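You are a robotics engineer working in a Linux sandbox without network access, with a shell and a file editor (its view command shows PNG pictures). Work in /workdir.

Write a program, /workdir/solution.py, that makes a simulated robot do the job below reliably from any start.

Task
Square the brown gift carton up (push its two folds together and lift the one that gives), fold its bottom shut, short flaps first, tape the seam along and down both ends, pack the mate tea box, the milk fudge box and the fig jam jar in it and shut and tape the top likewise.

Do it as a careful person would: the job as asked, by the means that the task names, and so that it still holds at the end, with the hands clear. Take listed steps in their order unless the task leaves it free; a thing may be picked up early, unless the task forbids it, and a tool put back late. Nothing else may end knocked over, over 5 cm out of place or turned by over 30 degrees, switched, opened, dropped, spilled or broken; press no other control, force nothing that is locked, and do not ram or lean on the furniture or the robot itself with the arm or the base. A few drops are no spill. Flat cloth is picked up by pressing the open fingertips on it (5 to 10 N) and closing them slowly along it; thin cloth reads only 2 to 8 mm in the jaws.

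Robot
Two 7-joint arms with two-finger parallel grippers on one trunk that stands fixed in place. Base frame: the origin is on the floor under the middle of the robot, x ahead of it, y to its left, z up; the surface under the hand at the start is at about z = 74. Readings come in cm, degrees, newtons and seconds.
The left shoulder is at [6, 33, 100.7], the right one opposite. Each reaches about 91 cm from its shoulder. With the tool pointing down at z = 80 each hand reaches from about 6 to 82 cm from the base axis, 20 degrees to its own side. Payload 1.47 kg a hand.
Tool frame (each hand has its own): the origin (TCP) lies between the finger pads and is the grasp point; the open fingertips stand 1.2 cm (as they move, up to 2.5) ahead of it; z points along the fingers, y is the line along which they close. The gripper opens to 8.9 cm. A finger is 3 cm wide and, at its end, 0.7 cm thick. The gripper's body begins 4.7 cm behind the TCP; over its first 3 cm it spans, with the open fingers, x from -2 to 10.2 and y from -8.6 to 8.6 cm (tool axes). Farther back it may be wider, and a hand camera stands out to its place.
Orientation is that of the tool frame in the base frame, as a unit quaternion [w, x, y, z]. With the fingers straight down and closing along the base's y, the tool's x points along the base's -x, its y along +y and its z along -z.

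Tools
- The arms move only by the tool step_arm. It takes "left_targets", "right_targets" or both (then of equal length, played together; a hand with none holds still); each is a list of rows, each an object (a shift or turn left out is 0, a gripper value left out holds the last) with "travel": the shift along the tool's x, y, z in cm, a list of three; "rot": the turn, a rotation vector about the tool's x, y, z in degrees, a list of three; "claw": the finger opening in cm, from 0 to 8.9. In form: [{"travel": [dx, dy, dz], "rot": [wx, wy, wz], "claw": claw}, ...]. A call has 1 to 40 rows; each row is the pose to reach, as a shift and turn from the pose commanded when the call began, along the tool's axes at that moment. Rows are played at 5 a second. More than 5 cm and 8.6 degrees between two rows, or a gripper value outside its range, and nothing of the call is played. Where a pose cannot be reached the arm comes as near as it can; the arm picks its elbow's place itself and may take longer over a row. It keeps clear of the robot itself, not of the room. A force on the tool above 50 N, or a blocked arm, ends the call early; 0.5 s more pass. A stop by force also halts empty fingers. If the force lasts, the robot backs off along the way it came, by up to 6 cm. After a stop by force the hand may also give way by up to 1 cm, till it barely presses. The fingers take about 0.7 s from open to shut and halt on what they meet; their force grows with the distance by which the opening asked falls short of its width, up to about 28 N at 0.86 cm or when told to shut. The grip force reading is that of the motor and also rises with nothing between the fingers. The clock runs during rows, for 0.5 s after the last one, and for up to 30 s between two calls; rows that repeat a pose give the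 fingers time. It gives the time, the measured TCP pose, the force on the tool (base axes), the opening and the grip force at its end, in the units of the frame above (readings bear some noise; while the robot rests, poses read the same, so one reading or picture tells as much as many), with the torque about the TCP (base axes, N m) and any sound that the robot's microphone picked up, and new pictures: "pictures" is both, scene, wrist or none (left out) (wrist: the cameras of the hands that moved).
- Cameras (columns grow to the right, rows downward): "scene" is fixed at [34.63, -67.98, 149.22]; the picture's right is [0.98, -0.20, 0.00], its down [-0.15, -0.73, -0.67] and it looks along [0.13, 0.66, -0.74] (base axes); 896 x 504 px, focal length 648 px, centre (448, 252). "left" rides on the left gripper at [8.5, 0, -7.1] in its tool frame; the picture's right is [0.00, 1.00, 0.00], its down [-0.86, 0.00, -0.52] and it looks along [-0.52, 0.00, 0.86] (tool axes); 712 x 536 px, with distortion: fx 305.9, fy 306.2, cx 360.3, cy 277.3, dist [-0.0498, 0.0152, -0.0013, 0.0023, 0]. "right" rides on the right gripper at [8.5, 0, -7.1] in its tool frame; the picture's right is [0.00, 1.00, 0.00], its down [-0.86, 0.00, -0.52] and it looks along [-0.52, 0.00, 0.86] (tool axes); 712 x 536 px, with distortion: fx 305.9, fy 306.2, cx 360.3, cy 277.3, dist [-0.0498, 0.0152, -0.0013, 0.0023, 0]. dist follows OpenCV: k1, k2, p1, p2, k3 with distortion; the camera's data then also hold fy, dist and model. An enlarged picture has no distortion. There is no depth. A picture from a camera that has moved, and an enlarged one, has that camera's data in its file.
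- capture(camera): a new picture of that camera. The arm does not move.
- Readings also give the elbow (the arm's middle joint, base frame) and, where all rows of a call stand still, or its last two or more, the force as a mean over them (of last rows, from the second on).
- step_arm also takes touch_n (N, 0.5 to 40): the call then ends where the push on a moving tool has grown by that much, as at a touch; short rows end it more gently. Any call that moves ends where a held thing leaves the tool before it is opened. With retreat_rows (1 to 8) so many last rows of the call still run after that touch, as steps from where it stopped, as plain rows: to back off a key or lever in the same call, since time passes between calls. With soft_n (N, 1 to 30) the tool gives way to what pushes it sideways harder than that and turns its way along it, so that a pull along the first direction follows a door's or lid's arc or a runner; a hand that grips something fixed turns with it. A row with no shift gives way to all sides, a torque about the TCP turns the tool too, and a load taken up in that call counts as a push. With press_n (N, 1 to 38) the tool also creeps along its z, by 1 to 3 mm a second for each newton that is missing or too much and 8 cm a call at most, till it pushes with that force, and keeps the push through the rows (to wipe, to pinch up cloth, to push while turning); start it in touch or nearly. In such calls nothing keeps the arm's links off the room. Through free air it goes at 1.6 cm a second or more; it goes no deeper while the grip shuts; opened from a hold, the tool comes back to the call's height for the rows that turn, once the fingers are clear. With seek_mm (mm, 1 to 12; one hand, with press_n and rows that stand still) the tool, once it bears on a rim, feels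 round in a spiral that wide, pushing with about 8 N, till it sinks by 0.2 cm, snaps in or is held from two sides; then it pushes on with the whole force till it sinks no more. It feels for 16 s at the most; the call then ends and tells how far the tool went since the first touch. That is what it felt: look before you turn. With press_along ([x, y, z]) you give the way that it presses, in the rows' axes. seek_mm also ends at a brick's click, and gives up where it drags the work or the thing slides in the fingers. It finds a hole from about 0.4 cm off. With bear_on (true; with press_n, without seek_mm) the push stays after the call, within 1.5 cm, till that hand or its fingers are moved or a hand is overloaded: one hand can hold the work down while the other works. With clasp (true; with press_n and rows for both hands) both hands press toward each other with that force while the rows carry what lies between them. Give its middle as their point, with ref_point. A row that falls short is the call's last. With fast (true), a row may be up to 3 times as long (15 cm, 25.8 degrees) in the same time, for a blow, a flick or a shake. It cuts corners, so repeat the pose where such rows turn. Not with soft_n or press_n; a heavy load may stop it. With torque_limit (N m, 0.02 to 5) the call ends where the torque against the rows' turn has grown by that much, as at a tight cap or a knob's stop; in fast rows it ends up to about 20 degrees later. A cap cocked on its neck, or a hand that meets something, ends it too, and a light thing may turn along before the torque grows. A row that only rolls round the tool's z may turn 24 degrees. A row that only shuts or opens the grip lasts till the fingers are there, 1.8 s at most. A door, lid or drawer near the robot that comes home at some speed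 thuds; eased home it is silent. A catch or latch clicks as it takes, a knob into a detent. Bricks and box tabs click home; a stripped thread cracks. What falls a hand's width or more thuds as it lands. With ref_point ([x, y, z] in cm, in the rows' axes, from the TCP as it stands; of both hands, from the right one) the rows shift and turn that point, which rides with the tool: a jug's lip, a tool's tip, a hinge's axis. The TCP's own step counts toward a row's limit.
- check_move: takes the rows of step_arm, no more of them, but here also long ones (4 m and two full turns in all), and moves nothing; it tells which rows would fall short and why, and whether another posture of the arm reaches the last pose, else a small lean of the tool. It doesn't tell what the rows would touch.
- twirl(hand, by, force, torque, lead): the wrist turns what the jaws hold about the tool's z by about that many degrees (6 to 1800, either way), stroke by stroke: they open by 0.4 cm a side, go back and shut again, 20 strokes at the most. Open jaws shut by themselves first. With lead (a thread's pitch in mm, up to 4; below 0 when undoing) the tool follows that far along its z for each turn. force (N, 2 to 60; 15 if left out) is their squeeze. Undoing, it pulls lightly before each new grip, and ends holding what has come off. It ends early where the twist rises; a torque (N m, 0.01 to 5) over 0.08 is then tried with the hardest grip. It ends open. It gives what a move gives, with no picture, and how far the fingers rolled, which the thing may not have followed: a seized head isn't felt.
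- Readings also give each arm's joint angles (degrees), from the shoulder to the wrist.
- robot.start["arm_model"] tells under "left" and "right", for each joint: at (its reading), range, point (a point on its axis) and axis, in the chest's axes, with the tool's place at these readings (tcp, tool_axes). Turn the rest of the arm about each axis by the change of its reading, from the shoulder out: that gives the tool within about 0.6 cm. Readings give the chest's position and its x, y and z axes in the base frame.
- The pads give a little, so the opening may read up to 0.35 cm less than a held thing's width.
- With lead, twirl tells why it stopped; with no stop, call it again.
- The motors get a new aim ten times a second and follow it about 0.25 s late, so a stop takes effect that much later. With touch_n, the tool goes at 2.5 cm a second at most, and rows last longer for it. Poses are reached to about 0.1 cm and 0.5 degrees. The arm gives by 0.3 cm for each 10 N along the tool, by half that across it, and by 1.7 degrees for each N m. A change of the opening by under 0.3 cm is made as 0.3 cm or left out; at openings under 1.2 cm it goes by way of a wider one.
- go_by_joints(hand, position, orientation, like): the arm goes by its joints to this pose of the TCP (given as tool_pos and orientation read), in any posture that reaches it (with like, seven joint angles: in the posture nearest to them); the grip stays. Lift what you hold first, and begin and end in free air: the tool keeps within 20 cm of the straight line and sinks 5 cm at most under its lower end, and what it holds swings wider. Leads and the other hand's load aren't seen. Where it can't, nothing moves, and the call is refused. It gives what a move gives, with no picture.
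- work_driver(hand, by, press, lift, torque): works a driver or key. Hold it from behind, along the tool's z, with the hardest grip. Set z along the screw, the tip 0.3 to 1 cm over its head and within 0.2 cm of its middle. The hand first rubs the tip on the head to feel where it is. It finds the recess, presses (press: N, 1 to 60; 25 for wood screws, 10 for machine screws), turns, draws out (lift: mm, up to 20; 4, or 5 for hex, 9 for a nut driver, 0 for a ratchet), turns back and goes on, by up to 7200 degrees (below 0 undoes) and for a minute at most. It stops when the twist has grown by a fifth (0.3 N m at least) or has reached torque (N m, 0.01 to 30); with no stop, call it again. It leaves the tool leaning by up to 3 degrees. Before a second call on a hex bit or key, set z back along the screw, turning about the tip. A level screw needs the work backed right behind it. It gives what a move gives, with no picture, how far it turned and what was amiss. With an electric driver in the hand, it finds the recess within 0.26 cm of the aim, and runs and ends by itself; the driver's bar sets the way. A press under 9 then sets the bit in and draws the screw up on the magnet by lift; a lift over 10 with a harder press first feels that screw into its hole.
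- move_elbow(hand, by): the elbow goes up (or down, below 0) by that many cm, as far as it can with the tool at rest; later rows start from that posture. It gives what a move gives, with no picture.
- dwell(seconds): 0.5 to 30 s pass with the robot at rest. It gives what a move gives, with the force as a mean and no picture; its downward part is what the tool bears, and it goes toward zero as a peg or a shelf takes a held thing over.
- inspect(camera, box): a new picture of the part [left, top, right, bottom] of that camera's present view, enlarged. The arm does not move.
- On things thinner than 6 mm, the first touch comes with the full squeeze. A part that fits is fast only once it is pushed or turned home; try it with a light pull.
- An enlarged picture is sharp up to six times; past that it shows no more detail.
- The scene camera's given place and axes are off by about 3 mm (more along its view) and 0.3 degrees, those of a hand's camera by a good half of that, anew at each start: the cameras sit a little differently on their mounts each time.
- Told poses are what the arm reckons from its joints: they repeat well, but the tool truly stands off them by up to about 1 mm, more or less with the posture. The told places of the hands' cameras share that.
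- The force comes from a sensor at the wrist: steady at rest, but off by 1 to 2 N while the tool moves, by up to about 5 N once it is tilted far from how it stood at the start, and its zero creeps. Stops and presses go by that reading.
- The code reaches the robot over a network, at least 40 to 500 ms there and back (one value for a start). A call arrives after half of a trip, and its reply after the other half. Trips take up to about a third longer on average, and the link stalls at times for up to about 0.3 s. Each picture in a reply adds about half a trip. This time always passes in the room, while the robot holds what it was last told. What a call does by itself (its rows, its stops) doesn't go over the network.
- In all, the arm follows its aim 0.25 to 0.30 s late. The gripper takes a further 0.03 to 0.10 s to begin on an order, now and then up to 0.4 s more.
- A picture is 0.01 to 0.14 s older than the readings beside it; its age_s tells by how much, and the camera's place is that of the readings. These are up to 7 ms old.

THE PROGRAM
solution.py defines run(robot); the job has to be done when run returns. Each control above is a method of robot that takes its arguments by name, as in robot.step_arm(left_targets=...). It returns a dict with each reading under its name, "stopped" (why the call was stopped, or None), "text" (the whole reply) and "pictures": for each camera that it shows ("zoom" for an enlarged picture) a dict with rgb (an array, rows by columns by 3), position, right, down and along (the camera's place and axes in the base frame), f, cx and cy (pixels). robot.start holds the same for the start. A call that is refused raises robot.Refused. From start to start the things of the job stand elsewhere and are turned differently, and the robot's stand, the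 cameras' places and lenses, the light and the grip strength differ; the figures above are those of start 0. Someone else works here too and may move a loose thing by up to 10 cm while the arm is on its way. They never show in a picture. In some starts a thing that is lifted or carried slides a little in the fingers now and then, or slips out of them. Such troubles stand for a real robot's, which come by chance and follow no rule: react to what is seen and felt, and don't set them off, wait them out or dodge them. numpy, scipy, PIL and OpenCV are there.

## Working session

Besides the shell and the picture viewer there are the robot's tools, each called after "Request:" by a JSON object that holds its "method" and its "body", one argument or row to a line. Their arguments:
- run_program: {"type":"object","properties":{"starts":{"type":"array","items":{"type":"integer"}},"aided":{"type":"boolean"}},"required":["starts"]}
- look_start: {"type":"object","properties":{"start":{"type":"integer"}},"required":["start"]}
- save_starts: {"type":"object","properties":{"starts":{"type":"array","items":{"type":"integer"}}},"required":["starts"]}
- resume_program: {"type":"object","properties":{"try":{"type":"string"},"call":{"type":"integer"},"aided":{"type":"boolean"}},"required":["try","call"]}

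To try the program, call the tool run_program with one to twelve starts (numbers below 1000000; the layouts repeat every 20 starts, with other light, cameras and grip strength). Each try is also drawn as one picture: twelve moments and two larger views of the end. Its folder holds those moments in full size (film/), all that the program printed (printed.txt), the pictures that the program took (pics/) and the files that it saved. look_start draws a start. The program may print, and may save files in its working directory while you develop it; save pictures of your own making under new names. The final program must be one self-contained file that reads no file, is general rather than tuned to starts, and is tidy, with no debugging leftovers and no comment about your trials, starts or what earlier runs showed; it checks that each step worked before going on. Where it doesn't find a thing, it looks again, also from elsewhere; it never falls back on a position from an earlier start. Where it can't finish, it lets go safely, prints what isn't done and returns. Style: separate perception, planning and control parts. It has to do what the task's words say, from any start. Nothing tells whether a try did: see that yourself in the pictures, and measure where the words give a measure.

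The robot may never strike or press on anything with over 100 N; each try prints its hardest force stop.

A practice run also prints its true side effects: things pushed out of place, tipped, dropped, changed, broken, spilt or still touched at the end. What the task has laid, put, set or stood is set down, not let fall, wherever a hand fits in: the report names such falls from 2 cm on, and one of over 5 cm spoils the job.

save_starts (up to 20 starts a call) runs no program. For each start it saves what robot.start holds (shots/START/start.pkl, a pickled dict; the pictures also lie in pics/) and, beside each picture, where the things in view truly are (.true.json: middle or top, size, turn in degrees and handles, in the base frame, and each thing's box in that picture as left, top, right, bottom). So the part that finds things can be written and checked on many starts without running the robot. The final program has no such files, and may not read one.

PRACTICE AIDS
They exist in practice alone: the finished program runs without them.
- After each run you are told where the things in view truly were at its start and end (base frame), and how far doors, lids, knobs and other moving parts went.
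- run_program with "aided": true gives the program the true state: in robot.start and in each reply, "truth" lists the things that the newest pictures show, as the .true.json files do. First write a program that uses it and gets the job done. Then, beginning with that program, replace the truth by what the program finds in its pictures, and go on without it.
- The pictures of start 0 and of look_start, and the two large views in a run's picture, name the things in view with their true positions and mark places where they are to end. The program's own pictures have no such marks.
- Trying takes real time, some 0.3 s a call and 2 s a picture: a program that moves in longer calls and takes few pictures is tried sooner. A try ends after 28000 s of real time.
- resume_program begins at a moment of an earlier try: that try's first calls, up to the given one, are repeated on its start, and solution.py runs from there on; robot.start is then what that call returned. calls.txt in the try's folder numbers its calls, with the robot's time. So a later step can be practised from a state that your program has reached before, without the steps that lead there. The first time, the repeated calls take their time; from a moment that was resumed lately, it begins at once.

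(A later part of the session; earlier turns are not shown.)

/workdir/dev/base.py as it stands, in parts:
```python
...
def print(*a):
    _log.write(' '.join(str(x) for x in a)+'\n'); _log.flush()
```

```bash
cd /workdir; sed -n 351,700p src/4_job.py
```

```text
    def pack(self, name, grasp, ferry, stow, spare):
        """Take a good, carry it over the carton and stow it; or else lay it back."""
        rig, (_, width, thickness) = self.rig, GOODS[name]
        rig.move(left=ferry[0].opened(width + spare), hold=1)
        if rig.move(left=grasp, step=1, touch=5):
            raise Trouble("the fingers came down on the " + name)
        rig.grip("left", width - 0.6)
        if not self.gripping("left", width) and thickness < width:  # it may lie on its side
            width = thickness
            rig.grip("left", width - 0.6)
        way = [grasp.moved(2 * Z)]
        try:
            for leg in (ferry[:1], ferry[1:]):
                self.expect_held("left", width, name)
                rig.move(left=leg, step=3, twist=7, hold=1)
                way += leg
            state(rig, "ferried")  #D
            self.expect_held("left", width, name)
            self.stow(stow, width)
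        except Trouble:
            if self.gripping("left", width):
                with suppress(Trouble):
                    rig.move(left=way[::-1], step=2.5, twist=6, hold=1)
                self.put_down("left", width, width + spare)
            raise

    def stow(self, path, width):
        """Feel the way into the carton with the held good, set it down, and come out the same way."""
        rig, passed = self.rig, path[:1]
        try:
            for pose in path[1:]:
                if rig.move(left=pose, step=1.5, twist=5, touch=7):
                    trace("   bump", len(passed), (rig.aim["left"].p - pose.p).round(1), rig.force("left"))  #D
                    raise Trouble("the way into the carton is blocked")
                passed.append(pose)
            rig.move(left=path[-1].moved(-3 * Z), step=0.15, touch=3)
            trace("   put %.2f" % (rig.aim["left"].p[2] - path[-1].p[2] + 2.6))  #D
            rig.shift(0.1 * Z, "left")
            rig.grip("left", width + 0.9)
            rig.settle("left")
            passed = [pose.moved(Z * max(0, path[-1].p[2] + 3.8 - pose.p[2])) for pose in passed]
        finally:
            rig.move(left=passed[::-1], step=2, twist=6)


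# ======================================================================================
# The job: its steps, each with a look before and a check after
# ======================================================================================
class Job:
    def __init__(self, robot):
        self.rig = Rig(robot)
        self.hands = Hands(self.rig)
        self.surveyed = False
        self.seen = []
        self.gun_home = None  # where the gun was taken from, till it is seen to be back

    @property
    def site(self):
        return self.hands.site

    def steps(self):
        def seal(end, top):
            return [(f"shut the {end} and tape one half", self.shut_and_tape, top),
                    ("see the tape gun back in its place", self.tidy_gun),
                    (f"turn it round and tape the {end}'s other half", self.tape_other_half, top),
                    ("see the tape gun back in its place", self.tidy_gun)]

        return ([("square the carton up", self.square_up), ("stand it bottom up", self.stand_up)]
                + seal("bottom", BOTTOM_UP)
                + [("lay it on its side", self.lay_down), ("set it upright", self.set_upright)]
                + [("pack the " + name, self.pack, name) for name in GOODS]
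                + seal("top", TOP_UP))

    def run(self):
        steps = self.steps()
        steps = steps[FIRST:LAST]  #D
        while steps and self.attempt(*steps[0]):
            steps.pop(0)
        try:
            self.hands.let_seam_go(BOTTOM_UP)
            self.watch()
        except (Trouble, self.rig.robot.Refused) as trouble:
            print("The hands could not be parked:", trouble)
        print("Not done: " + "; ".join(step[0] for step in steps) if steps else "The job is done.")

    def attempt(self, title, step, *arguments):
        """Run a step till it ends without trouble, five times at most."""
        for count in range(5):
            trace("==", title, "t%.0f call %d" % (self.rig.reply["time"], CALLS[0]))  #D
            try:
                step(count, *arguments)
                return True
            except (Trouble, self.rig.robot.Refused) as trouble:
                print(f"Trying to {title}: {trouble}")
                state(self.rig, "TROUBLE %s" % trouble)  #D
                self.hands.withdraw(*HANDS[self.hands.holding_seam:])
        return False

    # ---- looking ----------------------------------------------------------------------
    def watch(self, nearer=0):
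        """Park the free hands where they see the carton; tells which they are."""
        free = HANDS[self.hands.holding_seam:]
        self.rig.post(**{hand: watch_pose(self.site, hand, nearer) for hand in free})
        return free

    def find_carton(self, *locators):
        """Look for the carton in several states: the index of the best fit, and what it found."""
        for nearer in (0, 9, -6):
            self.seen = self.rig.views(*self.watch(nearer))
            results = [locate(self.seen) for locate in locators]
            index = int(np.argmax([score for _, score in results]))
            report("carton", results[index][0], [score for _, score in results])  #D
            if results[index][1] >= GOOD_MATCH:
                self.watch()
                return index, results[index][0]
        raise Trouble("the carton is not seen as it should be")

    def as_tube(self, angle):
        return lambda views: locate_tube(views, self.site, angle)

    def as_open(self, top):
        return lambda views: locate_open(views, self.site, top)

    def as_shape(self, shape):
        def locate(views):
            spot, score = locate_carton(views, shape, self.site)
            return seam_left(spot), score
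        return locate

    def find(self, shapes, hand, yaws, allowed, stations):
        """Look for a thing from one station after the other: which of its shapes shows, and where."""
        best = GOOD_MATCH, None, None
        for station in stations:
            self.rig.post(**{hand: station})
            self.seen = self.rig.views(hand)
            for key, shape in shapes.items():
                spot, score = search(self.seen, shape, yaws, allowed)
                if score > 0.5: report(shape.name + " " + key, spot, [score])  #D
                best = max(best, (score, key, spot), key=lambda one: one[0])
                if score > SURE_MATCH:
                    return key, spot
        if not best[1]:
            raise Trouble(f"the {shape.name} is not found")
        return best[1:]

    def confirm(self, shape, spot, *hands):
        """A last look from close by, as the thing may have been moved meanwhile."""
        again, score = refine(self.rig.views(*hands), shape, spot, (14, 6, 3.5))
        report("close " + shape.name, again, [score])  #D
        if score < GOOD_MATCH - 0.2 or again.distance(spot) > 2:
            raise Trouble(f"the {shape.name} is no longer where it was")
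        return again

    def off_site(self, spot):
        return spot.distance(self.site) > 2.5 or abs(spot.yaw - self.site.yaw) > 6

    def find_open(self, top):
        """The carton with its flaps up, brought back to the site if it has left it."""
        _, (spot, flaps) = self.find_carton(self.as_open(top))
        if self.off_site(spot):
            self.hands.carry([side_clasp(spot, top), side_clasp(self.site, top)])
            _, (spot, flaps) = self.find_carton(self.as_open(top))
        return spot, flaps

    # ---- squaring up and turning over ---------------------------------------------------
    def square_up(self, count):
        states = [self.as_tube(angle) for angle in ((2, 40, 88) if count else (2,))]
        _, (spot, angle) = self.find_carton(*states)
        if not self.surveyed:
            self.hands.site, self.surveyed = choose_site(*free_room(self.seen, spot)), True
            trace("   site", self.site, free_room(self.seen, spot))  #D
        if angle < 78:
            angle = angle if angle > 8 else 2
            self.hands.reach_folds(spot, angle)
            if count < 3:
                self.confirm(tube(angle), spot, *HANDS)
            self.hands.square_up(spot, angle, 17 + 3 * count)
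            _, (spot, angle) = self.find_carton(self.as_tube(88), self.as_tube(2))
        if not 78 <= angle < 102:
            raise Trouble("it has not stayed square")

    def stand_up(self, count):
        states = self.as_tube(88), self.as_open(BOTTOM_UP)
        stands, (spot, angle) = self.find_carton(*states)
        if not stands and self.off_site(spot):
            spot = Spot(*spot.at(-15 * cos(angle) / sin(angle))[:2], spot.yaw)
            self.hands.carry([top_clasp(place, 2 * LYING, place.yaw, LONG) for place in (spot, self.site)])
            stands, (spot, angle) = self.find_carton(*states)
        if not stands:
            self.hands.roll(STAND_UP, Spot(*spot.at(-11 * cos(angle) / sin(angle))[:2], spot.yaw))
            if not self.find_carton(*states)[0]:
                raise Trouble("it does not stand")

    def quarter_roll(self, roll, before, after):
        states = self.as_shape(before), self.as_shape(after)
        rolled, spot = self.find_carton(*states)
        if not rolled:
            self.hands.roll(roll, spot)
            if not self.find_carton(*states)[0]:
                raise Trouble("it has not gone over")

    def lay_down(self, count):
        self.quarter_roll(LAY_DOWN, standing(BOTTOM_UP), ON_ITS_SIDE)

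    def set_upright(self, count):
        self.quarter_roll(SET_UPRIGHT, ON_ITS_SIDE, standing(TOP_UP, (0, 0)))

    # ---- sealing an end -----------------------------------------------------------------
    def shut_and_tape(self, count, top):
        if not self.hands.holding_seam:
            spot, flaps = self.find_open(top)
            if max(flaps) < 25:
                self.hands.fold_short_flaps(spot, top)
            self.hands.fold_long_flaps(spot, top, max(flaps) < 25)
        self.tape(top)

    def tape_other_half(self, count, top):
        if not self.hands.holding_seam:
            self.hands.hold_seam(self.turn_round(top), top)
        self.tape(top)

    def tape(self, top):
        """With the left hand on the seam: tape its right half, unless that is taped."""
        _, spot = self.find_carton(self.as_shape(standing(top)))
        trace("   tape", tape_cover(self.seen, spot, top).round(1))  #D
        if tape_cover(self.seen, spot, top)[:10].min() < 0.5:
            home = self.find_gun()
            self.hands.reach_gun(home, spot, top)
            self.gun_home = self.confirm(gun_shape("flat"), home, "right")
            self.hands.tape_half(self.gun_home, spot, top)
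            _, spot = self.find_carton(self.as_shape(standing(top)))
            trace("   tape", tape_cover(self.seen, spot, top).round(1))  #D
            if tape_cover(self.seen, spot, top)[:10].min() < 0.5:
                raise Trouble("the tape has gaps")
        self.hands.let_seam_go(top)

    def tidy_gun(self, count):
        self.find_gun()

    def find_gun(self):
        """The gun lying flat. If it has slipped from the hand, it is first set right and laid home."""
        shapes, hands = {rest: gun_shape(rest) for rest in GUN_RESTS}, self.hands
        stations = [watch_pose(self.site, "right")] + [overhead_pose(*xy) for xy in ((42, -60), (56, -56), (42, -40))]
        for _ in range(6):
            rest, spot = self.find(shapes, "right", range(0, 360, 10), on_table(-90, -15), stations)
            home = self.gun_home or spot
            if rest not in ("flat", "upside down"):
                hands.topple_gun(spot, rest)
            elif spot.distance(home) > 4 or abs((spot.yaw - home.yaw + 180) % 360 - 180) > 15:
                paths = gun_shifts(spot, rest, home, self.site)
                hands.relay("right", "tape gun", GUN_WIDTH, self.rig.easiest("right", paths))
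            elif rest != "flat":
                hands.relay("right", "tape gun", GUN_WIDTH, gun_righting(spot))
            else:
                self.gun_home = None
                return Spot(spot.x, spot.y, (spot.yaw + 180) % 360 - 180)
        raise Trouble("the tape gun does not come to lie flat")

    def turn_round(self, top):
        """Turn the carton till the taped half of its seam lies on the left."""
        for _ in range(6):
            _, spot = self.find_carton(self.as_shape(standing(top)))
            seam = tape_cover(self.seen, spot, top)[3:]
            by = self.site.yaw - spot.yaw + 180 * (seam[:4].mean() > seam[-4:].mean() + 0.4)
            if abs(by) < 90 and not self.off_site(spot):
                return spot
            self.hands.carry(swivel_stroke(spot, self.site, top, by))
        raise Trouble("it has not come round")

    # ---- packing ------------------------------------------------------------------------
    def look_inside(self):
        """The upright carton as seen from above, and the goods in it."""
        for _ in range(2):
            self.rig.post(left=peek_pose(self.site.x, self.site.y + 2))
            views = self.rig.views("left")
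            spot, score = refine(views, standing(TOP_UP, (0, 0)), self.site, (12, 6, 2.5))
            report("carton above", spot, [score])  #D
            if score >= GOOD_MATCH - 0.1 and not self.off_site(spot):
                return spot, locate_inside(views[0], spot)
            self.find_open(TOP_UP)
        raise Trouble("the inside of the carton is not seen")

    def pack(self, count, name):
        spot, inside = self.look_inside()
        stow = stow_path(name, spot)
        if not count or name not in inside:
            self.hands.pack(name, *self.approach_good(count, name, spot), stow, 2.6)
        elif count < 3:  # it has slipped from the hand and fallen in: set it down in its own place
            grasp, ferry = regrasp(name, inside[name], spot)
            self.hands.reach_good(grasp, ferry, stow)
            self.hands.pack(name, grasp, ferry, stow, 1.4)
        if name not in self.look_inside()[1]:
            raise Trouble("it is not seen in the carton")

    def approach_good(self, count, name, spot):
        """Find a good on the table and bring the left hand over it: its grasp and its way on."""
        chain, beside = self.rig.chains["left"], on_table(spot.y + 12, 50)
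        stations = [overhead_pose(54, 14), overhead_pose(38, 22), peek_pose(64, 8)]
        _, good = self.find({name: LOOKS[name]}, "left", headings(name), beside, stations)
        obstacles = [(spot, LONG, SHORT, TOP_UP + FLAP)]
        for other in list(GOODS)[list(GOODS).index(name) + 1:]:
            place, score = search(self.seen, LOOKS[other], headings(other), beside)
            if score >= GOOD_MATCH:
                obstacles.append((place, *GOODS[other]))
        plans = plan_pick(chain, self.rig.joints("left"), name, good, spot, obstacles)
        if not plans:
            raise Trouble("it is out of reach")
        offset, turning = plans[count // 2 % len(plans)]

        def way(good):
            heading = good.yaw + offset
            return good_grasp(name, good, heading), good_ferry(chain, name, good, heading, spot, turning)

        self.hands.reach_good(*way(good), stow_path(name, spot))
        close = self.confirm(LOOKS[name], good, "left")
        return way(Spot(close.x, close.y, good.yaw) if name == "jam jar" else close)


def run(robot):
    robot = rigged(robot)  #D
    Job(robot).run()
```

```bash
cd /workdir; for s in 32 33 38 20 34; do echo "## $s"; sed -n '1,/== stand/p' runs/043_start$s/log.txt | cut -c1-220; done; grep -h squeezed runs/04[13]_*/log.txt | head -0; for d in runs/04[13]_*; do echo $d $(sed -n '1,/== stand/p' $d/log.txt | grep -E "squeezed|down" | tr -d '\n'); done
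```

```text
## 32
== square the carton up t0 call 0
   #2 carton (43.07 -14.03 98.5) 5.0 [0.83] err 0.07 -0.33 -0.5 RW2 BW178
   site (46.00 -21.00 90.0) (34.5, 81.0, -53.0, 4.0)
   #4 close carton (43.18 -13.91 99.8)  [0.64] err 0.18 -0.21 0.8 RW2 BW178 LW2
   down [0.0, 0.0]
   squeezed -0.82 17.1
TROUBLE a move was stopped: stopped in row 10 (left hand): the force on the tool passed its limit at 55 N (the readings are from after the stop); the commanded pose is now the measured one t46 call 34 L F[ 0.4 -0.7  0.2]
== square the carton up t68 call 38
   #6 carton (43.15 -16.73 98.9) 9.0 [0.82 0.83 0.3 ] err 0.05 -0.43 -0.1 RW7 BW173
   #8 close carton (42.66 -16.65 98.7)  [0.67] err -0.44 -0.35 -0.3 RW7 BW173 LW7
   down [0.0, 0.0]
   squeezed -1.45 21.6
   #10 carton (44.92 -27.76 99.1) 86.0 [0.76 0.35] err 0.02 -0.16 0.1 RW86 BW94 LW86
== stand it bottom up t156 call 88
## 33
== square the carton up t0 call 0
   #2 carton (35.70 -11.81 111.2) 4.0 [0.85] err -0.20 -0.41 0.2 
   site (45.50 -16.75 90.0) (19.0, 63.0, -47.5, 10.0)
   #4 close carton (36.02 -11.60 112.2)  [0.65] err 0.12 -0.20 1.2 RW2 BW178 LW2
   down [0.0, 0.0]
   squeezed -0.99 18.8
TROUBLE a move was stopped: stopped in row 9 (left hand): the force on the tool passed its limit at 55 N (the readings are from after the stop); the commanded pose is now the measured one t42 call 35 L F[ 0.4  0.1 -0.7] 
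== square the carton up t63 call 39
   #6 carton (36.43 -13.43 111.1) 4.0 [0.85 0.81 0.27] err -0.17 -0.43 0.1 BW178
   #8 close carton (36.73 -13.19 112.4)  [0.65] err 0.13 -0.19 1.4 RW2 BW178 LW2
   down [0.0, 0.0]
   squeezed -1.15 20.8
TROUBLE a move was stopped: stopped in row 9 (left hand): the force on the tool passed its limit at 60 N (the readings are from after the stop); the commanded pose is now the measured one t103 call 74 L F[-1.3  2.1  2.5]
== square the carton up t124 call 78
   #10 carton (36.41 -13.05 111.1) 4.0 [0.85 0.85 0.26] err -0.19 -0.45 0.1 RW2 BW178
   #12 close carton (36.79 -12.77 112.6)  [0.65] err 0.19 -0.17 1.6 RW2 BW178 LW2
   down [0.0, 0.0]
   squeezed -1.26 23.1
   #14 carton (40.94 -24.00 111.0) 86.0 [0.77 0.33] err -0.06 -0.20 0.0 RW87 BW93 LW87
== stand it bottom up t203 call 127
## 38
== square the carton up t0 call 0
   #2 carton (44.76 -11.73 92.6) 4.0 [0.84] err -0.44 -0.33 0.6 BW178
   site (46.00 -20.75 90.0) (19.0, 64.0, -52.5, 7.0)
   #4 close carton (45.25 -11.67 93.4)  [0.65] err 0.05 -0.27 1.4 RW2 BW178 LW2
   down [0.0, 0.0]
   squeezed -1.00 17.9
TROUBLE a move was stopped: stopped in row 11 (left hand): the force on the tool passed its limit at 50 N (the readings are from after the stop); the commanded pose is now the measured one t48 call 35 L F[0.6 2.5 2.5] g0
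== square the carton up t68 call 39
   #6 carton (44.80 -13.24 93.0) 11.0 [0.82 0.82 0.48] err -0.40 -0.34 1.0 RW10 BW170 LW10
   #8 close carton (44.82 -13.18 92.8)  [0.68] err -0.38 -0.28 0.8 RW10 BW170 LW10
   down [0.0, 0.0]
   squeezed -1.38 21.6
   #10 carton (45.57 -24.45 92.8) 85.0 [0.71 0.35] err -0.23 -0.05 -0.2 RW87 BW93 LW87
== stand it bottom up t153 call 89
## 20
== square the carton up t0 call 0
   #2 carton (47.60 -6.41 70.1) 4.0 [0.86] err 
   site (46.00 -15.00 90.0) (23.5, 72.0, -42.0, 13.5)
   #4 close carton (48.06 -6.46 70.4)  [0.67] err 0.16 -0.26 0.4 RW2 BW178 LW2
   down [0.0, 0.0]
   squeezed -0.93 18.1
   #6 carton (43.81 -17.08 70.6) 85.0 [0.78 0.31] err -0.29 0.02 0.6 RW85 BW95 LW85
== stand it bottom up t112 call 49
## 34
== square the carton up t0 call 0
   #2 carton (47.41 -5.04 95.0) 6.0 [0.81] err -0.39 0.16 -1.0 LW2
   site (46.00 -15.00 90.0) (29.0, 69.5, -42.0, 13.0)
   #4 close carton (48.21 -5.19 95.4)  [0.68] err 0.41 0.01 -0.6 RW2 BW178 LW2
   down [0.0, 0.0]
   squeezed -1.04 19.1
   #6 carton (48.74 -16.03 94.4) 85.0 [0.69 0.35] err -0.26 0.07 -0.6 RW84 BW96 LW84
== stand it bottom up t92 call 50
runs/041_start1 squeezed -1.15 18.8
runs/041_start10 squeezed -0.91 17.9
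runs/041_start11 squeezed -0.96 18.4
runs/041_start19 squeezed -0.96 18.3
runs/041_start2 squeezed -0.99 18.4
runs/041_start3 squeezed -0.88 18.8
runs/041_start5 squeezed -0.97 17.1
runs/041_start6 TROUBLE a finger came down on something t50 call 27 L F[-0.1 0.1 -0.3] g0.00 R F[-0.3 0.2 0.5] g0.00 RW2 BW178 LW2 lb0 rb-0 fb0 bb0 lt0 rt-0 ft0 bt0 | [57.9, -9.8, 74.2] y-97.0 t0 squeezed -1.47 20.2
runs/041_start7 squeezed -1.27 18.1
runs/041_start8 squeezed -1.03 17.6
runs/043_start20 down [0.0, 0.0] squeezed -0.93 18.1
runs/043_start21 down [0.0, 0.0] squeezed -1.03 17.6
runs/043_start24 down [0.0, 0.0] squeezed -1.10 18.3
runs/043_start29 down [0.0, 0.0] squeezed -0.95 17.8
runs/043_start32 down [0.0, 0.0] squeezed -0.82 17.1 down [0.0, 0.0] squeezed -1.45 21.6
runs/043_start33 down [0.0, 0.0] squeezed -0.99 18.8 down [0.0, 0.0] squeezed -1.15 20.8 down [0.0, 0.0] squeezed -1.26 23.1
runs/043_start34 down [0.0, 0.0] squeezed -1.04 19.1
runs/043_start35 down [0.0, 0.0] squeezed -0.98 18.8
runs/043_start36 down [0.0, 0.0] squeezed -0.76 17.5
runs/043_start37 down [0.0, 0.0] squeezed -0.92 19.4
runs/043_start38 down [0.0, 0.0] squeezed -1.00 17.9 down [0.0, 0.0] squeezed -1.38 21.6
runs/043_start39 down [0.0, 0.0] squeezed -0.99 19.7
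```

```bash
cd /workdir; ls runs/043_start33 runs/043_start33/film; sed -n '20,40p' runs/043_start33/calls.txt | cut -c1-250; grep TROUBLE runs/043_start3[238]/log.txt | cut -c1-500 | sed -E 's/.*measured one//'
```

```text
runs/043_start33:
calls.txt
film
film.png
log.txt
looks00.pkl
looks01.pkl
looks02.pkl
looks03.pkl
pics
printed.txt
solution.py

runs/043_start33/film:
00_0s.png
01_56s.png
02_103s.png
03_182s.png
04_285s.png
05_434s.png
06_586s.png
07_761s.png
08_939s.png
09_1161s.png
10_1430s.png
11_1713s.png
20 25.9 s step_arm
21 26.1 s capture
22 26.3 s capture
23 27.6 s step_arm
24 30.7 s step_arm
25 31.9 s step_arm
26 33.2 s step_arm
27 34.4 s step_arm
28 35.6 s step_arm
29 36.9 s step_arm
30 37.9 s step_arm
31 40.2 s step_arm
32 42.5 s step_arm
33 42.7 s capture
34 42.9 s capture
35 43.1 s capture
36 45.8 s step_arm
37 55.6 s step_arm
38 58.3 s step_arm
39 63.2 s step_arm
40 64.5 s step_arm
 t46 call 34 L F[ 0.4 -0.7  0.2] g0.00 R F[0.9 0.6 0.1] g0.00 RW7 BW173 LW7 lb0 rb-0 fb0 bb0 lt0 rt-0 ft0 bt0 | [43.1, -16.3, 74.2] y-81.0 t0
 t42 call 35 L F[ 0.4  0.1 -0.7] g0.00 R F[0.5 0.7 0.2] g0.00 RW2 BW178 LW2 lb0 rb-0 fb-0 bb0 lt0 rt-0 ft0 bt0 | [36.6, -13.0, 74.2] y-69.0 t0
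 t103 call 74 L F[-1.3  2.1  2.5] g0.00 R F[ 1.1 -2.   0.4] g0.00 RW2 BW178 LW2 lb0 rb-0 fb-0 bb0 lt0 rt-0 ft0 bt0 | [37.1, -14.2, 77.6] y-68.0 t17
runs/043_start33/log.txt:TROUBLE the tape gun is not in the hand t434 call 259 L F[ 0.3  0.2 10.6] g0.00 R F[ 0.9 -0.2 -0.7] g6.53 RW88 BW92 LW88 lb90 rb90 fb90 bb90 lt0 rt1 ft-0 bt2 | [37.3, -16.9, 87.6] y-89.0 t90
runs/043_start33/log.txt:TROUBLE the tape gun is not in the hand t556 call 325 L F[ 0.4  0.6 10.5] g0.00 R F[ 0.9 -0.1 -0.7] g6.53 RW88 BW92 LW88 lb90 rb90 fb90 bb90 lt0 rt1 ft-0 | [37.3, -16.8, 87.6] y-89.0 t90
 t48 call 35 L F[0.6 2.5 2.5] g0.00 R F[-0.6 -2.   0.4] g0.00 RW53 BW127 LW53 lb0 rb-0 fb1 bb-0 lt0 rt-0 ft1 bt-0 | [45.4, -16.0, 74.2] y-88.0 t0
runs/043_start38/log.txt:TROUBLE the tape gun is not in the hand t380 call 220 L F[0.7 0.9 9.5] g0.00 R F[ 1.   0.8 -0.3] g6.51 RW88 BW92 LW88 lb90 rb90 fb90 bb90 lt-0 rt-0 ft-1 bt2 | [37.9, -21.5, 87.6] y-91.0 t90
 t688 call 388 L F[ 0.5  0.2 -0.1] g6.96 R F[ 0.9  0.5 -0.3] g7.00 RW88 BW92 LW88 lb90 rb90 fb90 bb90 lt-0 rt-0 ft0 | [37.8, -21.6, 87.6] y-86.0 t90
runs/043_start38/log.txt:TROUBLE the tape gun is not in the hand t1458 call 817 L F[ 0.   3.1 11. ] g0.00 R F[ 0.7  0.2 -0.1] g6.51 RW88 BW92 LW88 lb90 rb90 fb90 bb90 lt90 rt90 ft90 bt90 | [37.3, -21.0, 79.2] y89.0 t90
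runs/043_start38/log.txt:TROUBLE the tape has gaps t1878 call 1064 L F[ 1.7  5.  10.7] g0.00 R F[ 0.5  0.7 -0.3] g8.89 RW88 BW92 LW88 lb90 bb90 lt90 rt90 ft90 bt90 | [54.2, -20.6, 79.2] y-97.0 t90
runs/043_start38/log.txt:TROUBLE the tape gun is not in the hand t1958 call 1108 L F[ 3.   5.4 10.2] g0.00 R F[ 0.2  0.5 -0.5] g6.44 RW88 BW92 LW88 lb90 bb90 lt90 rt90 ft90 bt90 | [53.2, -19.7, 79.2] y-104.0 t90
```

```bash
cd /workdir; ls runs/043_start33/pics | head -30; python3 - <<'E'
from PIL import Image
import glob
fs=sorted(glob.glob('/workdir/runs/043_start33/film/*'))
print([Image.open(f).size for f in fs[:3]])
im=[Image.open(fs[i]).convert('RGB') for i in (1,2)]
W=Image.new('RGB',(im[0].width*2,im[0].height))
for k,i in enumerate(im): W.paste(i,(k*i.width,0))
W.save('/workdir/v/a.png')
E
sed -n '60,76p' runs/043_start33/calls.txt | tr '\n' ';'
```

```text
000_left.json
000_left.png
000_right.json
000_right.png
000_scene.json
000_scene.png
013_left.json
013_left.png
014_right.json
014_right.png
025_left.json
025_left.png
026_right.json
026_right.png
039_scene.json
039_scene.png
040_right.json
040_right.png
041_left.json
041_left.png
060_left.json
060_left.png
061_right.json
061_right.png
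072_left.json
072_left.png
073_right.json
073_right.png
086_scene.json
086_scene.png
[(640, 400), (640, 400), (640, 400)]
60 86.8 s capture;61 87.0 s capture;62 88.4 s step_arm;63 91.4 s step_arm;64 92.7 s step_arm;65 93.9 s step_arm;66 95.2 s step_arm;67 96.4 s step_arm;68 97.7 s step_arm;69 98.7 s step_arm;70 101.0 s step_arm;71 103.3 s step_arm;72 103.4 s capture;73 103.6 s capture;74 103.8 s capture;75 106.5 s step_arm;76 116.3 s step_arm;
```

View /workdir/v/a.png

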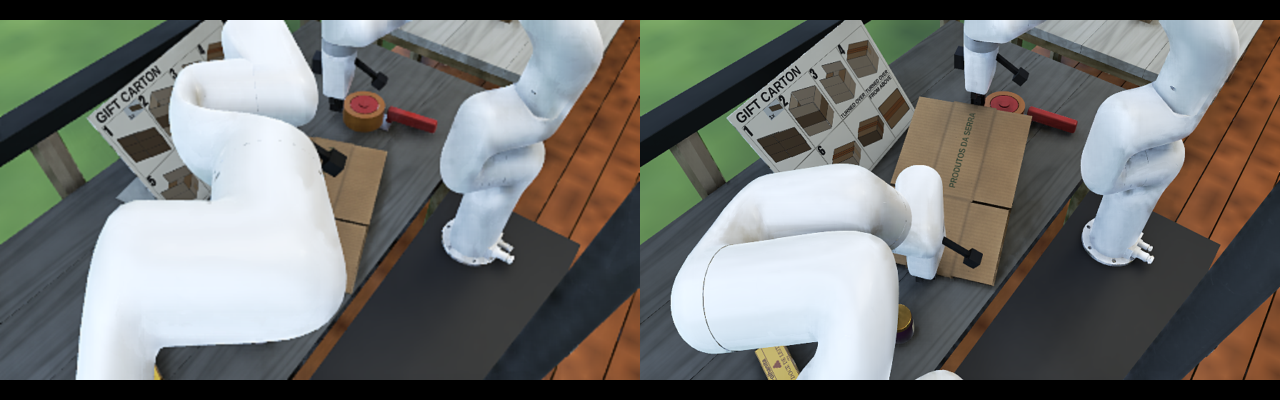

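```bash
cd /workdir; grep -h "shear 20" runs/0[34]*/log.txt | cut -c1-120 | head -8; sed -n '/turn it round and tape the top/,$p' runs/043_start38/log.txt | cut -c1-200 | sed -E 's/ (RW|BW|LW|[lrfb][bt])-?[0-9]+//g'
```

```text
shear 20 t61 L F[ 6.9 19.7  2.1] g0.00 R F[ -6.5 -16.7   3.2] g0.00 RW20 BW160 LW20 lb0 rb-0 fb0 bb0 lt0 rt-0 ft0 bt0 | 
== turn it round and tape the top's other half t1608 call 896
   #99 carton (45.66 -21.11 88.9)  [0.8] err -0.34 0.14 -0.1
   squeezed -0.48 10.2
   set down [array([-0.65,  0.18,  0.11]), array([ 0.4 , -0.73,  0.7 ])] [-0.3  1.3  1.1] [ 2.  -0.9 -1.2]
   #101 carton (46.06 -21.03 148.6)  [0.77] err -0.45 -0.31 0.6
   squeezed -0.43 9.0
   set down [array([-0.66,  0.03, -0.26]), array([ 0.4 , -0.39,  0.25])] [1.7 1.3 0.7] [ 1.8 -0.4 -0.5]
   #103 carton (45.59 -21.17 60.7)  [0.82] err -0.48 -0.52 0.7
   squeezed -0.52 9.6
   set down [array([0.07, 0.58, 0.08]), array([-0.1 , -0.65,  0.13])] [1.2 3.8 1.2] [ 0.4 -1.  -0.6]
   #105 carton (45.85 -20.88 88.0)  [0.8] err -0.35 -0.58 0.0
   #106 carton (45.97 -21.02 88.1)  [0.82] err -0.23 -0.73 0.1
   tape [ 1.2  0.1 -0.  -0.  -0.  -0.  -0.   1.   1.   1.1  1.3  1.7  0.   0.   0. ]
   #107 tape gun flat (46.36 -57.18 12.6)  [0.88] err 0.04 0.01 0.6 tilt 0 z76.9
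   #108 close tape gun (46.39 -57.18 12.8)  [0.86] err 0.07 0.01 0.8 tilt 0 z76.9
   seat [ 0.3 -0.2 -0.5 -0. ] 0.9
   seat [ 0.4 -0.   4.1  0. ] 0.89
   found [-0.33 -9.67  1.13] [0.1 0.  0.9]
   found [ -0.3  -13.43  -5.32] [ 0.  -1.4 -0.2]
   pushes [6.2, 6.5, 5.8, 5.7, 17.6, 15.7, 21.2, -0.4, -0.6, 2.0, 0.5, 0.3, 9.2] 2.2 [ 1.5  5.6 10.4]
   seat [  0.8  -0.6 -23.3   0. ] 0.83
   seat [  0.8  -0.8 -24.5   0. ] 0.8
   seat [  0.7  -0.6 -23.5   0. ] 0.8
   put down [ 38.05 -61.87  78.23] 2.2
   #114 carton (45.22 -20.24 83.6)  [0.81] err -0.34 -0.70 0.6
   tape [ 1.8  1.8  1.9  1.3 -0.  -0.  -0.   1.1  1.1  1.2  1.5  1.7  0.   0.   0. ]
TROUBLE the tape has gaps t1878 call 1064 L F[ 1.7  5.  10.7] g0.00 R F[ 0.5  0.7 -0.3] g8.89 | [54.2, -20.6, 79.2] y-97.0 t90
== turn it round and tape the top's other half t1878 call 1064
   #115 carton (45.23 -20.22 83.7)  [0.81] err -0.34 -0.68 0.7
   tape [ 1.8  1.8  1.8  1.3 -0.  -0.  -0.   1.1  1.1  1.2  1.5  1.6  0.   0.   0. ]
   #116 tape gun flat (46.68 -57.18 13.3)  [0.88] err -0.01 -0.04 0.3 tilt 0 z76.9
   #117 close tape gun (46.75 -57.12 13.6)  [0.86] err 0.07 0.01 0.6 tilt 0 z76.9
   seat [-0.1 -0.3  0.   0. ] 0.9
   seat [ 0.1 -0.2  0.3  0. ] 0.9
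   found [-0.99 -9.69  0.78] [ 0.2 -0.2  0.3]
   found [ -1.6  -13.83  -5.15] [-0.1 -1.8  3.3]
   pushes [13.2, 11.4, 3.9, 4.8, 0.6, 0.5, 0.3, -0.6, -0.3, -0.9, 0.1, 2.1, 3.6, 4.9] 5.53 [ 2.8  6.2 10.4]
   put down [ 44.87 -19.03 104.32] 4.93
TROUBLE the tape gun is not in the hand t1958 call 1108 L F[ 3.   5.4 10.2] g0.00 R F[ 0.2  0.5 -0.5] g6.44 | [53.2, -19.7, 79.2] y-104.0 t90
== turn it round and tape the top's other half t1958 call 1108
   #120 carton (44.50 -18.26 76.3)  [0.82] err -0.25 -0.66 0.3
   tape [1.8 1.8 1.9 1.2 0.  0.  0.  1.3 1.3 1.6 1.9 0.  0.  0.  0. ]
   #121 tape gun upside down (52.92 -63.65 202.6)  [0.76] err 
   put down [ 34.43 -57.38  77.6 ] 2.2
   #122 tape gun upside down (46.42 -57.06 14.0)  [0.76] err -0.02 0.16 -0.0 tilt 176 z76.7
   put down [ 34.03 -57.29  87.77] 2.2
   #123 tape gun on its roll at 51 (42.87 -52.13 27.4)  [0.73] err -2.02 -0.98 -0.6 tilt 90 z82.7
   #124 tape gun flat (49.91 -62.62 74.4)  [0.83] err -0.03 0.14 -0.6 tilt 0 z76.9
   put down [ 39.15 -61.87  77.67] 2.2
   #125 tape gun flat (46.84 -57.14 14.0)  [0.87] err -0.02 0.04 0.0 tilt 0 z76.9
   #126 close tape gun (46.93 -57.16 14.2)  [0.86] err 0.08 0.03 0.2 tilt 0 z76.9
   seat [ 0.  -0.3 -0.3 -0. ] 0.9
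   seat [ 0.2 -0.2  0.1  0. ] 0.9
   found [-2.22 -9.45  0.89] [0.2 0.1 0.6]
   found [ -3.06 -12.81  -5.29] [-0.3 -0.4  0. ]
   pushes [6.8, 6.5, 5.3, 5.5, 8.0, 7.7, 8.3, 8.9, 10.0, 9.7, 10.3, 10.4, 8.2] 2.2 [ 3.7  2.1 10.6]
   seat [ 0.2 -0.1  0.4 -0. ] 0.89
   seat [ 0.6 -0.1  0.8  0.1] 0.89
   seat [ 0.6 -0.1  0.9  0. ] 0.89
   put down [ 38.46 -62.    77.51] 2.2
   #132 carton (44.50 -18.35 76.3)  [0.82] err -0.26 -0.76 0.3
   tape [1.8 1.8 1.8 1.1 1.1 1.  1.  1.1 1.3 1.6 1.8 0.  0.  0.  0. ]
== see the tape gun back in its place t2204 call 1228
   #133 tape gun flat (46.59 -57.22 14.3)  [0.87] err 0.03 -0.04 0.3 tilt 0 z76.9
```

```bash
cd /workdir; for s in 37 33 39; do echo "## $s"; grep -E "tape gun|put down|TROUBLE|felt|check|short" runs/043_start$s/log.txt | grep -v "close tape\|^==" | cut -c1-130 | sed -E 's/ t[0-9]+ call.*//' | uniq | head -28; done
```

```text
## 37
   #16 tape gun flat (51.65 -52.35 10.3)  [0.88] err 
   put down [ 43.1  -56.37  77.42] 2.21
   #24 tape gun flat (51.49 -52.28 10.9)  [0.88] err 
   #34 tape gun flat (51.54 -52.30 10.9)  [0.88] err 
   put down [ 43.04 -56.43  77.49] 2.21
   #42 tape gun flat (51.59 -52.35 11.1)  [0.88] err 
   #67 tape gun flat (51.58 -52.34 11.2)  [0.88] err 
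   put down [ 39.64 -52.71 105.95] 0.0
TROUBLE the tape gun is not in the hand
   #73 tape gun upside down (33.70 -53.90 92.2)  [0.74] err -0.07 -0.13 0.2 tilt 174 z76.7
   put down [ 38.95 -51.75  77.16] 2.21
   #74 tape gun upside down (51.62 -51.98 12.0)  [0.75] err 0.29 -0.03 0.0 tilt 176 z76.7
   put down [ 39.38 -51.87  87.58] 2.21
   #75 tape gun on its roll at 51 (48.23 -47.32 26.4)  [0.71] err -1.89 -1.11 -0.6 tilt 90 z82.7
   #76 tape gun on its roll at 51 (50.62 -52.20 34.3)  [0.73] err -1.65 -1.41 -0.7 tilt 90 z82.7
   #77 tape gun on its roll at 27 (55.69 -58.40 59.1)  [0.55] err -0.91 -1.26 25.1 tilt 90 z82.7
   #77 tape gun on its roll at 51 (55.04 -58.51 31.4)  [0.73] err -1.56 -1.36 -2.6 tilt 90 z82.7
   #78 tape gun flat (63.87 -67.34 82.5)  [0.66] err 
   #79 tape gun flat (63.80 -67.40 81.9)  [0.8] err 
   check right right hand would fall short: row 1, 2, 3, 4, 5, 6, 7, 8, 9, 10 (row 1: joint 1, 7 at its end (1 is at the shoulder)
TROUBLE the right arm cannot reach what it has to
   #80 tape gun flat (63.85 -67.37 82.2)  [0.66] err 
   #81 tape gun flat (63.85 -67.43 81.9)  [0.8] err 
   check right right hand would fall short: row 1, 2, 3, 4, 5, 6, 7, 8, 9, 10 (row 1: joint 1, 7 at its end (1 is at the shoulder)
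TROUBLE the right arm cannot reach what it has to
   #82 tape gun flat (63.90 -67.36 82.8)  [0.66] err 
   #83 tape gun flat (63.82 -67.43 82.0)  [0.8] err 
   check right right hand would fall short: row 1, 2, 3, 4, 5, 6, 7, 8, 9, 10 (row 1: joint 1, 7 at its end (1 is at the shoulder)
## 33
TROUBLE a move was stopped: stopped in row 9 (left hand): the force on the tool passed its limit at 55 N (the readings are from af
TROUBLE a move was stopped: stopped in row 9 (left hand): the force on the tool passed its limit at 60 N (the readings are from af
   #24 tape gun flat (46.25 -52.13 10.7)  [0.88] err 
   put down [ 44.73 -38.47 111.75] 0.0
TROUBLE the tape gun is not in the hand
   #29 tape gun flat (54.42 -53.16 96.5)  [0.86] err 
   put down [ 38.27 -56.19  77.58] 2.2
   #30 tape gun flat (46.33 -52.21 10.7)  [0.87] err 
   put down [ 38.06 -52.51 113.63] 0.0
TROUBLE the tape gun is not in the hand
   #36 tape gun on its roller (43.05 -53.99 86.1)  [0.55] err 
   #36 tape gun on its roll at -21 (42.83 -52.57 86.6)  [0.78] err 
   #37 tape gun flat (55.35 -54.18 66.8)  [0.88] err 
   put down [ 38.09 -56.29  78.78] 2.2
   #38 tape gun flat (46.40 -52.26 10.9)  [0.88] err 
   #48 tape gun flat (46.42 -52.26 11.0)  [0.88] err 
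   put down [ 37.67 -56.6   77.37] 2.2
   #56 tape gun flat (46.39 -52.41 11.3)  [0.88] err 
   #81 tape gun flat (46.39 -52.37 11.3)  [0.88] err 
   put down [ 37.19 -57.14  77.51] 2.2
   #89 tape gun flat (46.24 -52.79 11.9)  [0.88] err 
   #99 tape gun flat (46.22 -52.77 12.0)  [0.88] err 
   put down [ 38.22 -57.14  77.51] 2.2
   #107 tape gun flat (46.81 -52.74 12.4)  [0.88] err 
## 39
   #16 tape gun flat (46.55 -47.01 10.4)  [0.88] err 
   put down [ 36.65 -52.01 112.69] 0.0
TROUBLE the tape gun is not in the hand
   #22 tape gun on its roller (36.91 -53.95 51.1)  [0.54] err 
   #22 tape gun on its roll at -21 (37.55 -52.95 50.4)  [0.72] err 
   #23 tape gun flat (46.95 -61.10 32.0)  [0.78] err 
   put down [ 38.36 -51.3   78.67] 2.21
   #24 tape gun flat (45.95 -47.17 11.2)  [0.88] err 
   #34 tape gun flat (45.96 -47.12 11.2)  [0.88] err 
   put down [ 37.61 -51.87  77.52] 2.21
   #42 tape gun flat (46.22 -47.46 11.7)  [0.88] err 
   #66 tape gun flat (46.22 -47.49 11.7)  [0.88] err 
   put down [ 37.4  -52.01  77.41] 2.21
   #74 tape gun flat (46.01 -47.54 11.9)  [0.88] err 
   #84 tape gun flat (46.02 -47.56 11.9)  [0.88] err 0.37 0.09 0.9 tilt 0 z76.9
   put down [ 37.91 -52.27  77.51] 2.21
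   #92 tape gun flat (46.04 -47.86 12.0)  [0.88] err 0.43 0.04 -0.0 tilt 0 z76.9
```

```bash
cd /workdir; cat runs/04[13]_*/printed.txt | cut -c1-110 | sed -E 's/^Trying to ([a-z]+ [a-z]+ ?[a-z]*)[^:]*:/\1:/' | sort | uniq -c | sort -rn; cat dev/drop.py dev/g3.py; for s in 21 29; do grep -A12 "== pack the jam" runs/043_start$s/log.txt | cut -c1-140 | head -24; done
```

```text
     15 The job is done.
     12 pack the jam: the way into the carton is blocked
      5 turn it round: the right arm cannot reach what it has to
      5 see the tape: the right arm cannot reach what it has to
      5 pack the jam: the jam jar is not found
      4 shut the top: the tape gun is not found
      4 shut the bottom: the tape gun is not in the hand
      4 shut the bottom: the tape gun is not found
      3 Not done: pack the jam jar; shut the top and tape one half; see the tape gun back in its place; turn it round 
      2 turn it round: a move was stopped: stopped in row 3 (left hand): th
      2 square the carton: a move was stopped: stopped in row 9 (left hand): the force on the tool passed
      2 shut the top: the tape gun is not in the hand
      1 turn it round: the tape has gaps
      1 turn it round: the tape gun is not in the hand
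      1 turn it round: a move was stopped: stopped in row 2 (right hand): the 
      1 turn it round: a move was stopped: stopped in row 15 (right hand): 
      1 turn it round: a move was stopped: stopped in row 1 (right hand): t
      1 square the carton: it has not stayed square
      1 square the carton: a move was stopped: stopped in row 11 (left hand): the force on the tool passe
      1 square the carton: a move was stopped: stopped in row 10 (left hand): the force on the tool passe
      1 square the carton: a finger came down on something
      1 shut the top: a hand fell short of its pose
      1 shut the bottom: a hand fell short of its pose
      1 pack the jam: the fingers came down on the jam jar
      1 pack the jam: a move was stopped: stopped in row 4 (left hand): the held thing left the tool; th
      1 pack the fudge: the fingers came down on the fudge box
      1 Not done: turn it round and tape the bottom's other half; see the tape gun back in its place; lay it on its si
      1 Not done: shut the top and tape one half; see the tape gun back in its place; turn it round and tape the top's
      1 Not done: shut the bottom and tape one half; see the tape gun back in its place; turn it round and tape the bo
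      1 Not done: see the tape gun back in its place; turn it round and tape the top's other half; see the tape gun ba
DROP={'rows':None,'hand':'right','rng':np.random.default_rng(int(time.time()*1000+os.getpid())%2**31)}
_play0=Rig._play
def _play(self,rows,touch):
    h=DROP['hand']
    if DROP['rows'] is not None and h in rows and not touch and 1.5<self.gap(h)<6 and self.reply[h+'_finger_force']>8 and rows[h][-1].claw is None:
        n=len(rows[h])
        if DROP['rows']<n:
            k=DROP['rows']+1; DROP['rows']=None; g=self.gap(h)
            _play0(self,{h:rows[h][:min(k,35)]+[rows[h][min(k,35)-1].opened(g+1.5)]*5},None); z=self.pose(h)
            self.settle(h)
            raise Trouble('DROPPED at %s z %s'%(z.p.round(),z.R[:,2].round(1)))
        DROP['rows']-=n
    return _play0(self,rows,touch)
Rig._play=_play
def run(robot):
    robot = rigged(robot)
    job = Job(robot); rig = job.rig; H = job.hands
    _, (sp, angle) = job.find_carton(job.as_tube(2))
    H.site = spot = choose_site(*free_room(job.seen, sp)); trace('site', spot)
    def roll_tape(spot, top, hold):
        rig.move(right=gun_on_seam(spot, -10, top + 4, -25).carrying(hold))
    H.roll_tape = roll_tape
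    for k in range(6):
        top = (BOTTOM_UP, TOP_UP)[k % 2]
        try:
            home = job.find_gun(); H.reach_gun(home, spot, top)
            job.gun_home = job.confirm(gun_shape("flat"), home, "right")
            DROP['rows'] = int(DROP['rng'].integers(5, 58))
            H.tape_half(job.gun_home, spot, top)
        except Trouble as e:
            trace('TROUBLE t%.0f' % rig.reply['time'], e); DROP['rows'] = None
            H.withdraw('right')
            if 'not found' in str(e): break
    try: job.find_gun()
    except Trouble as e: trace('TROUBLE', e)
    job.watch()
== pack the jam jar t918 call 525
   #59 carton above (49.54 -19.32 89.9)  [0.81] err -0.06 0.44 0.9 
   #59 inside tea box (49.19 -24.84 55.3)  [0.87] err -0.01 0.06 0.3 tilt 0 z76.7
   #59 inside fudge box (49.46 -12.99 114.8)  [0.85] err 0.06 0.11 -0.2 tilt 0 z76.2
   #59 inside jam jar (55.29 -12.33 -10.0)  [0.43] err -14.81 -8.93 -81.0 tilt 0 z77.0
   #60 jam jar jam jar (70.07 -3.40 7.0)  [0.78] err -0.03 0.00 -64.0 tilt 0 z77.0
   #61 close jam jar (69.51 -3.71 18.0)  [0.74] err 0.51 0.89 -53.0 tilt 0 z77.0
TROUBLE the fingers came down on the jam jar t947 call 542 L F[0.3 0.6 0.7] g8.00 R F[ 0.7 -0.9 -0.2] g8.83 RW89 BW91 lb90 rb90 fb90 bb90 lt
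   short left [ 69.5   -3.33 104.5 ] [69.36 -3.32 94.14] [[27.5, 62.0, -6.8, 28.5, 18.8, 83.8, 113.1]] []
   short left [69.36 -3.32 99.14] [69.22 -3.29 94.9 ] [[26.9, 65.4, -6.6, 21.0, 18.7, 87.7, 114.2]] []
   short left [ 69.22   0.25 104.5 ] [69.14  0.32 99.79] [[24.3, 59.3, -6.6, 23.8, 18.7, 91.6, 112.2]] []
== pack the jam jar t959 call 547
   #62 carton above (49.53 -19.32 90.0)  [0.78] err -0.07 0.44 1.0 
   #62 inside tea box (49.18 -24.84 55.0)  [0.87] err -0.02 0.06 -0.0 tilt 0 z76.7
   #62 inside fudge box (49.45 -12.98 114.7)  [0.85] err 0.05 0.12 -0.3 tilt 0 z76.2
   #62 inside jam jar (55.25 -12.37 13.0)  [0.43] err -11.05 -4.67 -57.0 tilt 0 z77.0
TROUBLE the jam jar is not found t992 call 574 L F[-0.1  0.4 -0.1] g8.87 R F[ 0.6 -0.4 -0.1] g8.83 RW89 BW91 LW89 rb90 fb90 bb90 lt-0 rt0 ft
== pack the jam jar t998 call 576
   #66 carton above (49.53 -19.30 90.0)  [0.78] err -0.07 0.45 1.0 
   #66 inside tea box (49.18 -24.81 55.1)  [0.87] err -0.02 0.09 0.1 tilt 0 z76.7
   #66 inside fudge box (49.44 -12.96 114.6)  [0.85] err 0.04 0.14 -0.4 tilt 0 z76.2
   #66 inside jam jar (55.31 -12.44 10.6)  [0.45] err -10.99 -4.74 -59.4 tilt 0 z77.0
TROUBLE the jam jar is not found t1031 call 603 L F[0.1 0.5 0.1] g8.87 R F[ 0.9 -0.6 -0.6] g8.83 RW89 BW91 LW89 rb90 fb90 bb90 lt-0 rt0 ft1 
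== pack the jam jar t1037 call 605
== pack the jam jar t894 call 526
   #59 carton above (42.13 -16.38 90.0)  [0.7] err 0.03 0.32 -0.0 
   #59 inside tea box (41.93 -22.33 55.6)  [0.86] err -0.07 -0.23 0.6 tilt 0 z76.7
   #59 inside fudge box (42.04 -10.19 115.4)  [0.82] err -0.06 -0.09 0.4 tilt 0 z76.2
   #59 inside jam jar None  [0] err 
   #61 jam jar jam jar (25.25 14.50 0.3)  [0.53] err -0.15 0.20 -68.7 tilt 0 z77.0
TROUBLE the jam jar is not found t919 call 548 L F[0.2 0.3 0.4] g8.88 R F[-0.3 -0.1  0. ] g8.88 RW89 BW91 LW89 rb90 bb90 lt-0 rt0 ft0 bt0 | 
== pack the jam jar t925 call 550
   #63 carton above (42.13 -16.40 89.9)  [0.71] err 0.03 0.30 -0.1 
   #63 inside tea box (41.94 -22.32 55.5)  [0.87] err -0.06 -0.22 0.5 tilt 0 z76.7
   #63 inside fudge box (42.08 -10.21 115.4)  [0.84] err -0.02 -0.11 0.4 tilt 0 z76.2
   #63 inside jam jar None  [0] err 
   #65 jam jar jam jar (25.29 14.52 7.9)  [0.65] err -0.11 0.22 -61.1 tilt 0 z77.0
   #67 close jam jar (25.05 14.35 33.9)  [0.85] err -0.35 0.05 -35.1 tilt 0 z77.0
   put 0.37
   #68 carton above (42.15 -16.36 90.0)  [0.68] err 0.05 0.34 0.0 
   #68 inside tea box (42.07 -22.40 55.9)  [0.84] err 0.07 -0.30 0.9 tilt 0 z76.7
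   #68 inside fudge box (42.08 -10.19 115.6)  [0.84] err -0.02 -0.09 0.6 tilt 0 z76.2
   #68 inside jam jar (37.56 -15.80 7.8)  [0.74] err -0.04 -0.00 87.8 tilt 0 z77.4
== shut the top and tape one half t1010 call 599
```

```bash
cd /workdir; cat dev/pics.py | head -60; cat dev/ed.py dev/off.py
```

```text
exec(open('/workdir/dev/off.py').read())
import json,pickle
from PIL import Image
def rep_pose(rep,h):
    w,x,y,z=rep[h+'_orientation']; return Pose(np.array(rep[h+'_tool_pos'],float),Rotation.from_quat([x,y,z,w]).as_matrix())
def mkview(rep,h,pic=None):
    o='left' if h=='right' else 'right'
    J=CH[o].forward(np.radians([rep[o+'_joint angles']]))[2][0]
    return View(pic or rep['pictures'][h],finger_pieces(rep_pose(rep,h),rep[h+'_finger_gap']),arm_balls(rep_pose(rep,o),J))
def shot(s):
    d=pickle.load(open('/workdir/shots/%d/start.pkl'%s,'rb')); T={}
    for f in glob.glob('/workdir/shots/%d/**/*.true.json'%s,recursive=True):
        t=json.load(open(f)); T.update(truth({'truth':t}))
    return d,T
def fileview(path,gap=8.9):
    c=json.load(open(path+'.json')); c['rgb']=np.array(Image.open(path+'.png').convert('RGB'))
    C=np.column_stack([[0,1,0],unit([-.856,0,-.517]),unit([-.517,0,.856])]); R=np.column_stack([c['right'],c['down'],c['along']])@C.T
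    return View(c,finger_pieces(Pose(c['position']-R@[8.5,0,-7.1],R),gap),[])
def tile(ims,cols,sc,out='/workdir/v/a.png'):
    ims=[cv2.resize(i,None,fx=sc,fy=sc,interpolation=cv2.INTER_AREA) for i in ims]; h=max(i.shape[0] for i in ims);w=max(i.shape[1] for i in ims)
    W=np.zeros((h*((len(ims)+cols-1)//cols),w*min(cols,len(ims)),3),np.uint8)
    for k,i in enumerate(ims): W[k//cols*h:k//cols*h+i.shape[0],k%cols*w:k%cols*w+i.shape[1]]=i
    Image.fromarray(W).save(out)
def plain(v): return (v.rgb*115*np.where(v.clear,1,.45)[...,None]+np.where(v.clear,0,1)[...,None]*np.array([0,0,70])).clip(0,255).astype(np.uint8)
def draw(im,v,parts,col=(255,0,255)):
    for p in ([q for _,q in parts.parts] if hasattr(parts,'parts') else parts): cv2.polylines(im,[(cv2.convexHull(np.float32(v.project(p)))*16).astype(np.int32)],True,col,1,cv2.LINE_AA,4)
    return im
def err(sp,t,mod=180):
    if sp is None: return 'NONE'
    return '%5.2f %5.2f %5.1f'%(sp.x-t.x,sp.y-t.y,(sp.yaw-t.yaw+mod/2)%mod-mod/2)
NAMES={'tea box':'mate tea box','fudge box':'milk fudge box','jam jar':'fig jam jar'}
def looks(run,st='*'):
    d=sorted(glob.glob('/workdir/runs/%03d_start%s'%(run,st)))[0]; L=[None]
    for n in sorted(glob.glob(d+'/looks*.pkl')):
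        with open(n,'rb') as f:
            while True:
                try: L.append(pickle.load(f))
                except EOFError: break
    return L
def lv(rep):
    h=rep['hand']; p=dict(rep['pictures'][h]); p['rgb']=cv2.imdecode(p['rgb'],1); return mkview(rep,h,p)
def over(v,col,parts=None):
    im=plain(v); m=v.mask(col); im[m]=(im[m]*.5+np.array([0,120,0])).astype(np.uint8)
    return draw(im,v,parts or [])
import os; os.chdir('/workdir')
def sub(p,a,b,n=1):
    s=open(p).read(); assert s.count(a)==n,(p,a,s.count(a)); open(p,'w').write(s.replace(a,b))
def cut(p,a,b,new):
    s=open(p).read(); i=s.index(a); j=s.index(b,i); open(p,'w').write(s[:i]+new+s[j:])
P='src/2_plan.py'; J='src/4_job.py'; C='src/3_control.py'; S='src/1_see.py'; H='src/0_head.py'
import sys,os,glob
os.chdir('/workdir/v')
src=''.join(open(f).read() for f in sorted(glob.glob('/workdir/src/*.py')))+open('/workdir/dev/shim.py').read()
exec(compile(src,'src','exec'))
CH={h:Chain(MODEL,h) for h in HANDS}
Q0={h:np.radians(MODEL['arm_model'][h]['at']) for h in HANDS}
def best(h,path,now=None):
    c=CH[h]; r=c.postures([c.aloft(path[0],39)]+path,Q0[h] if now is None else now)
    return (round(r[0][0]),c.note) if r else None
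```

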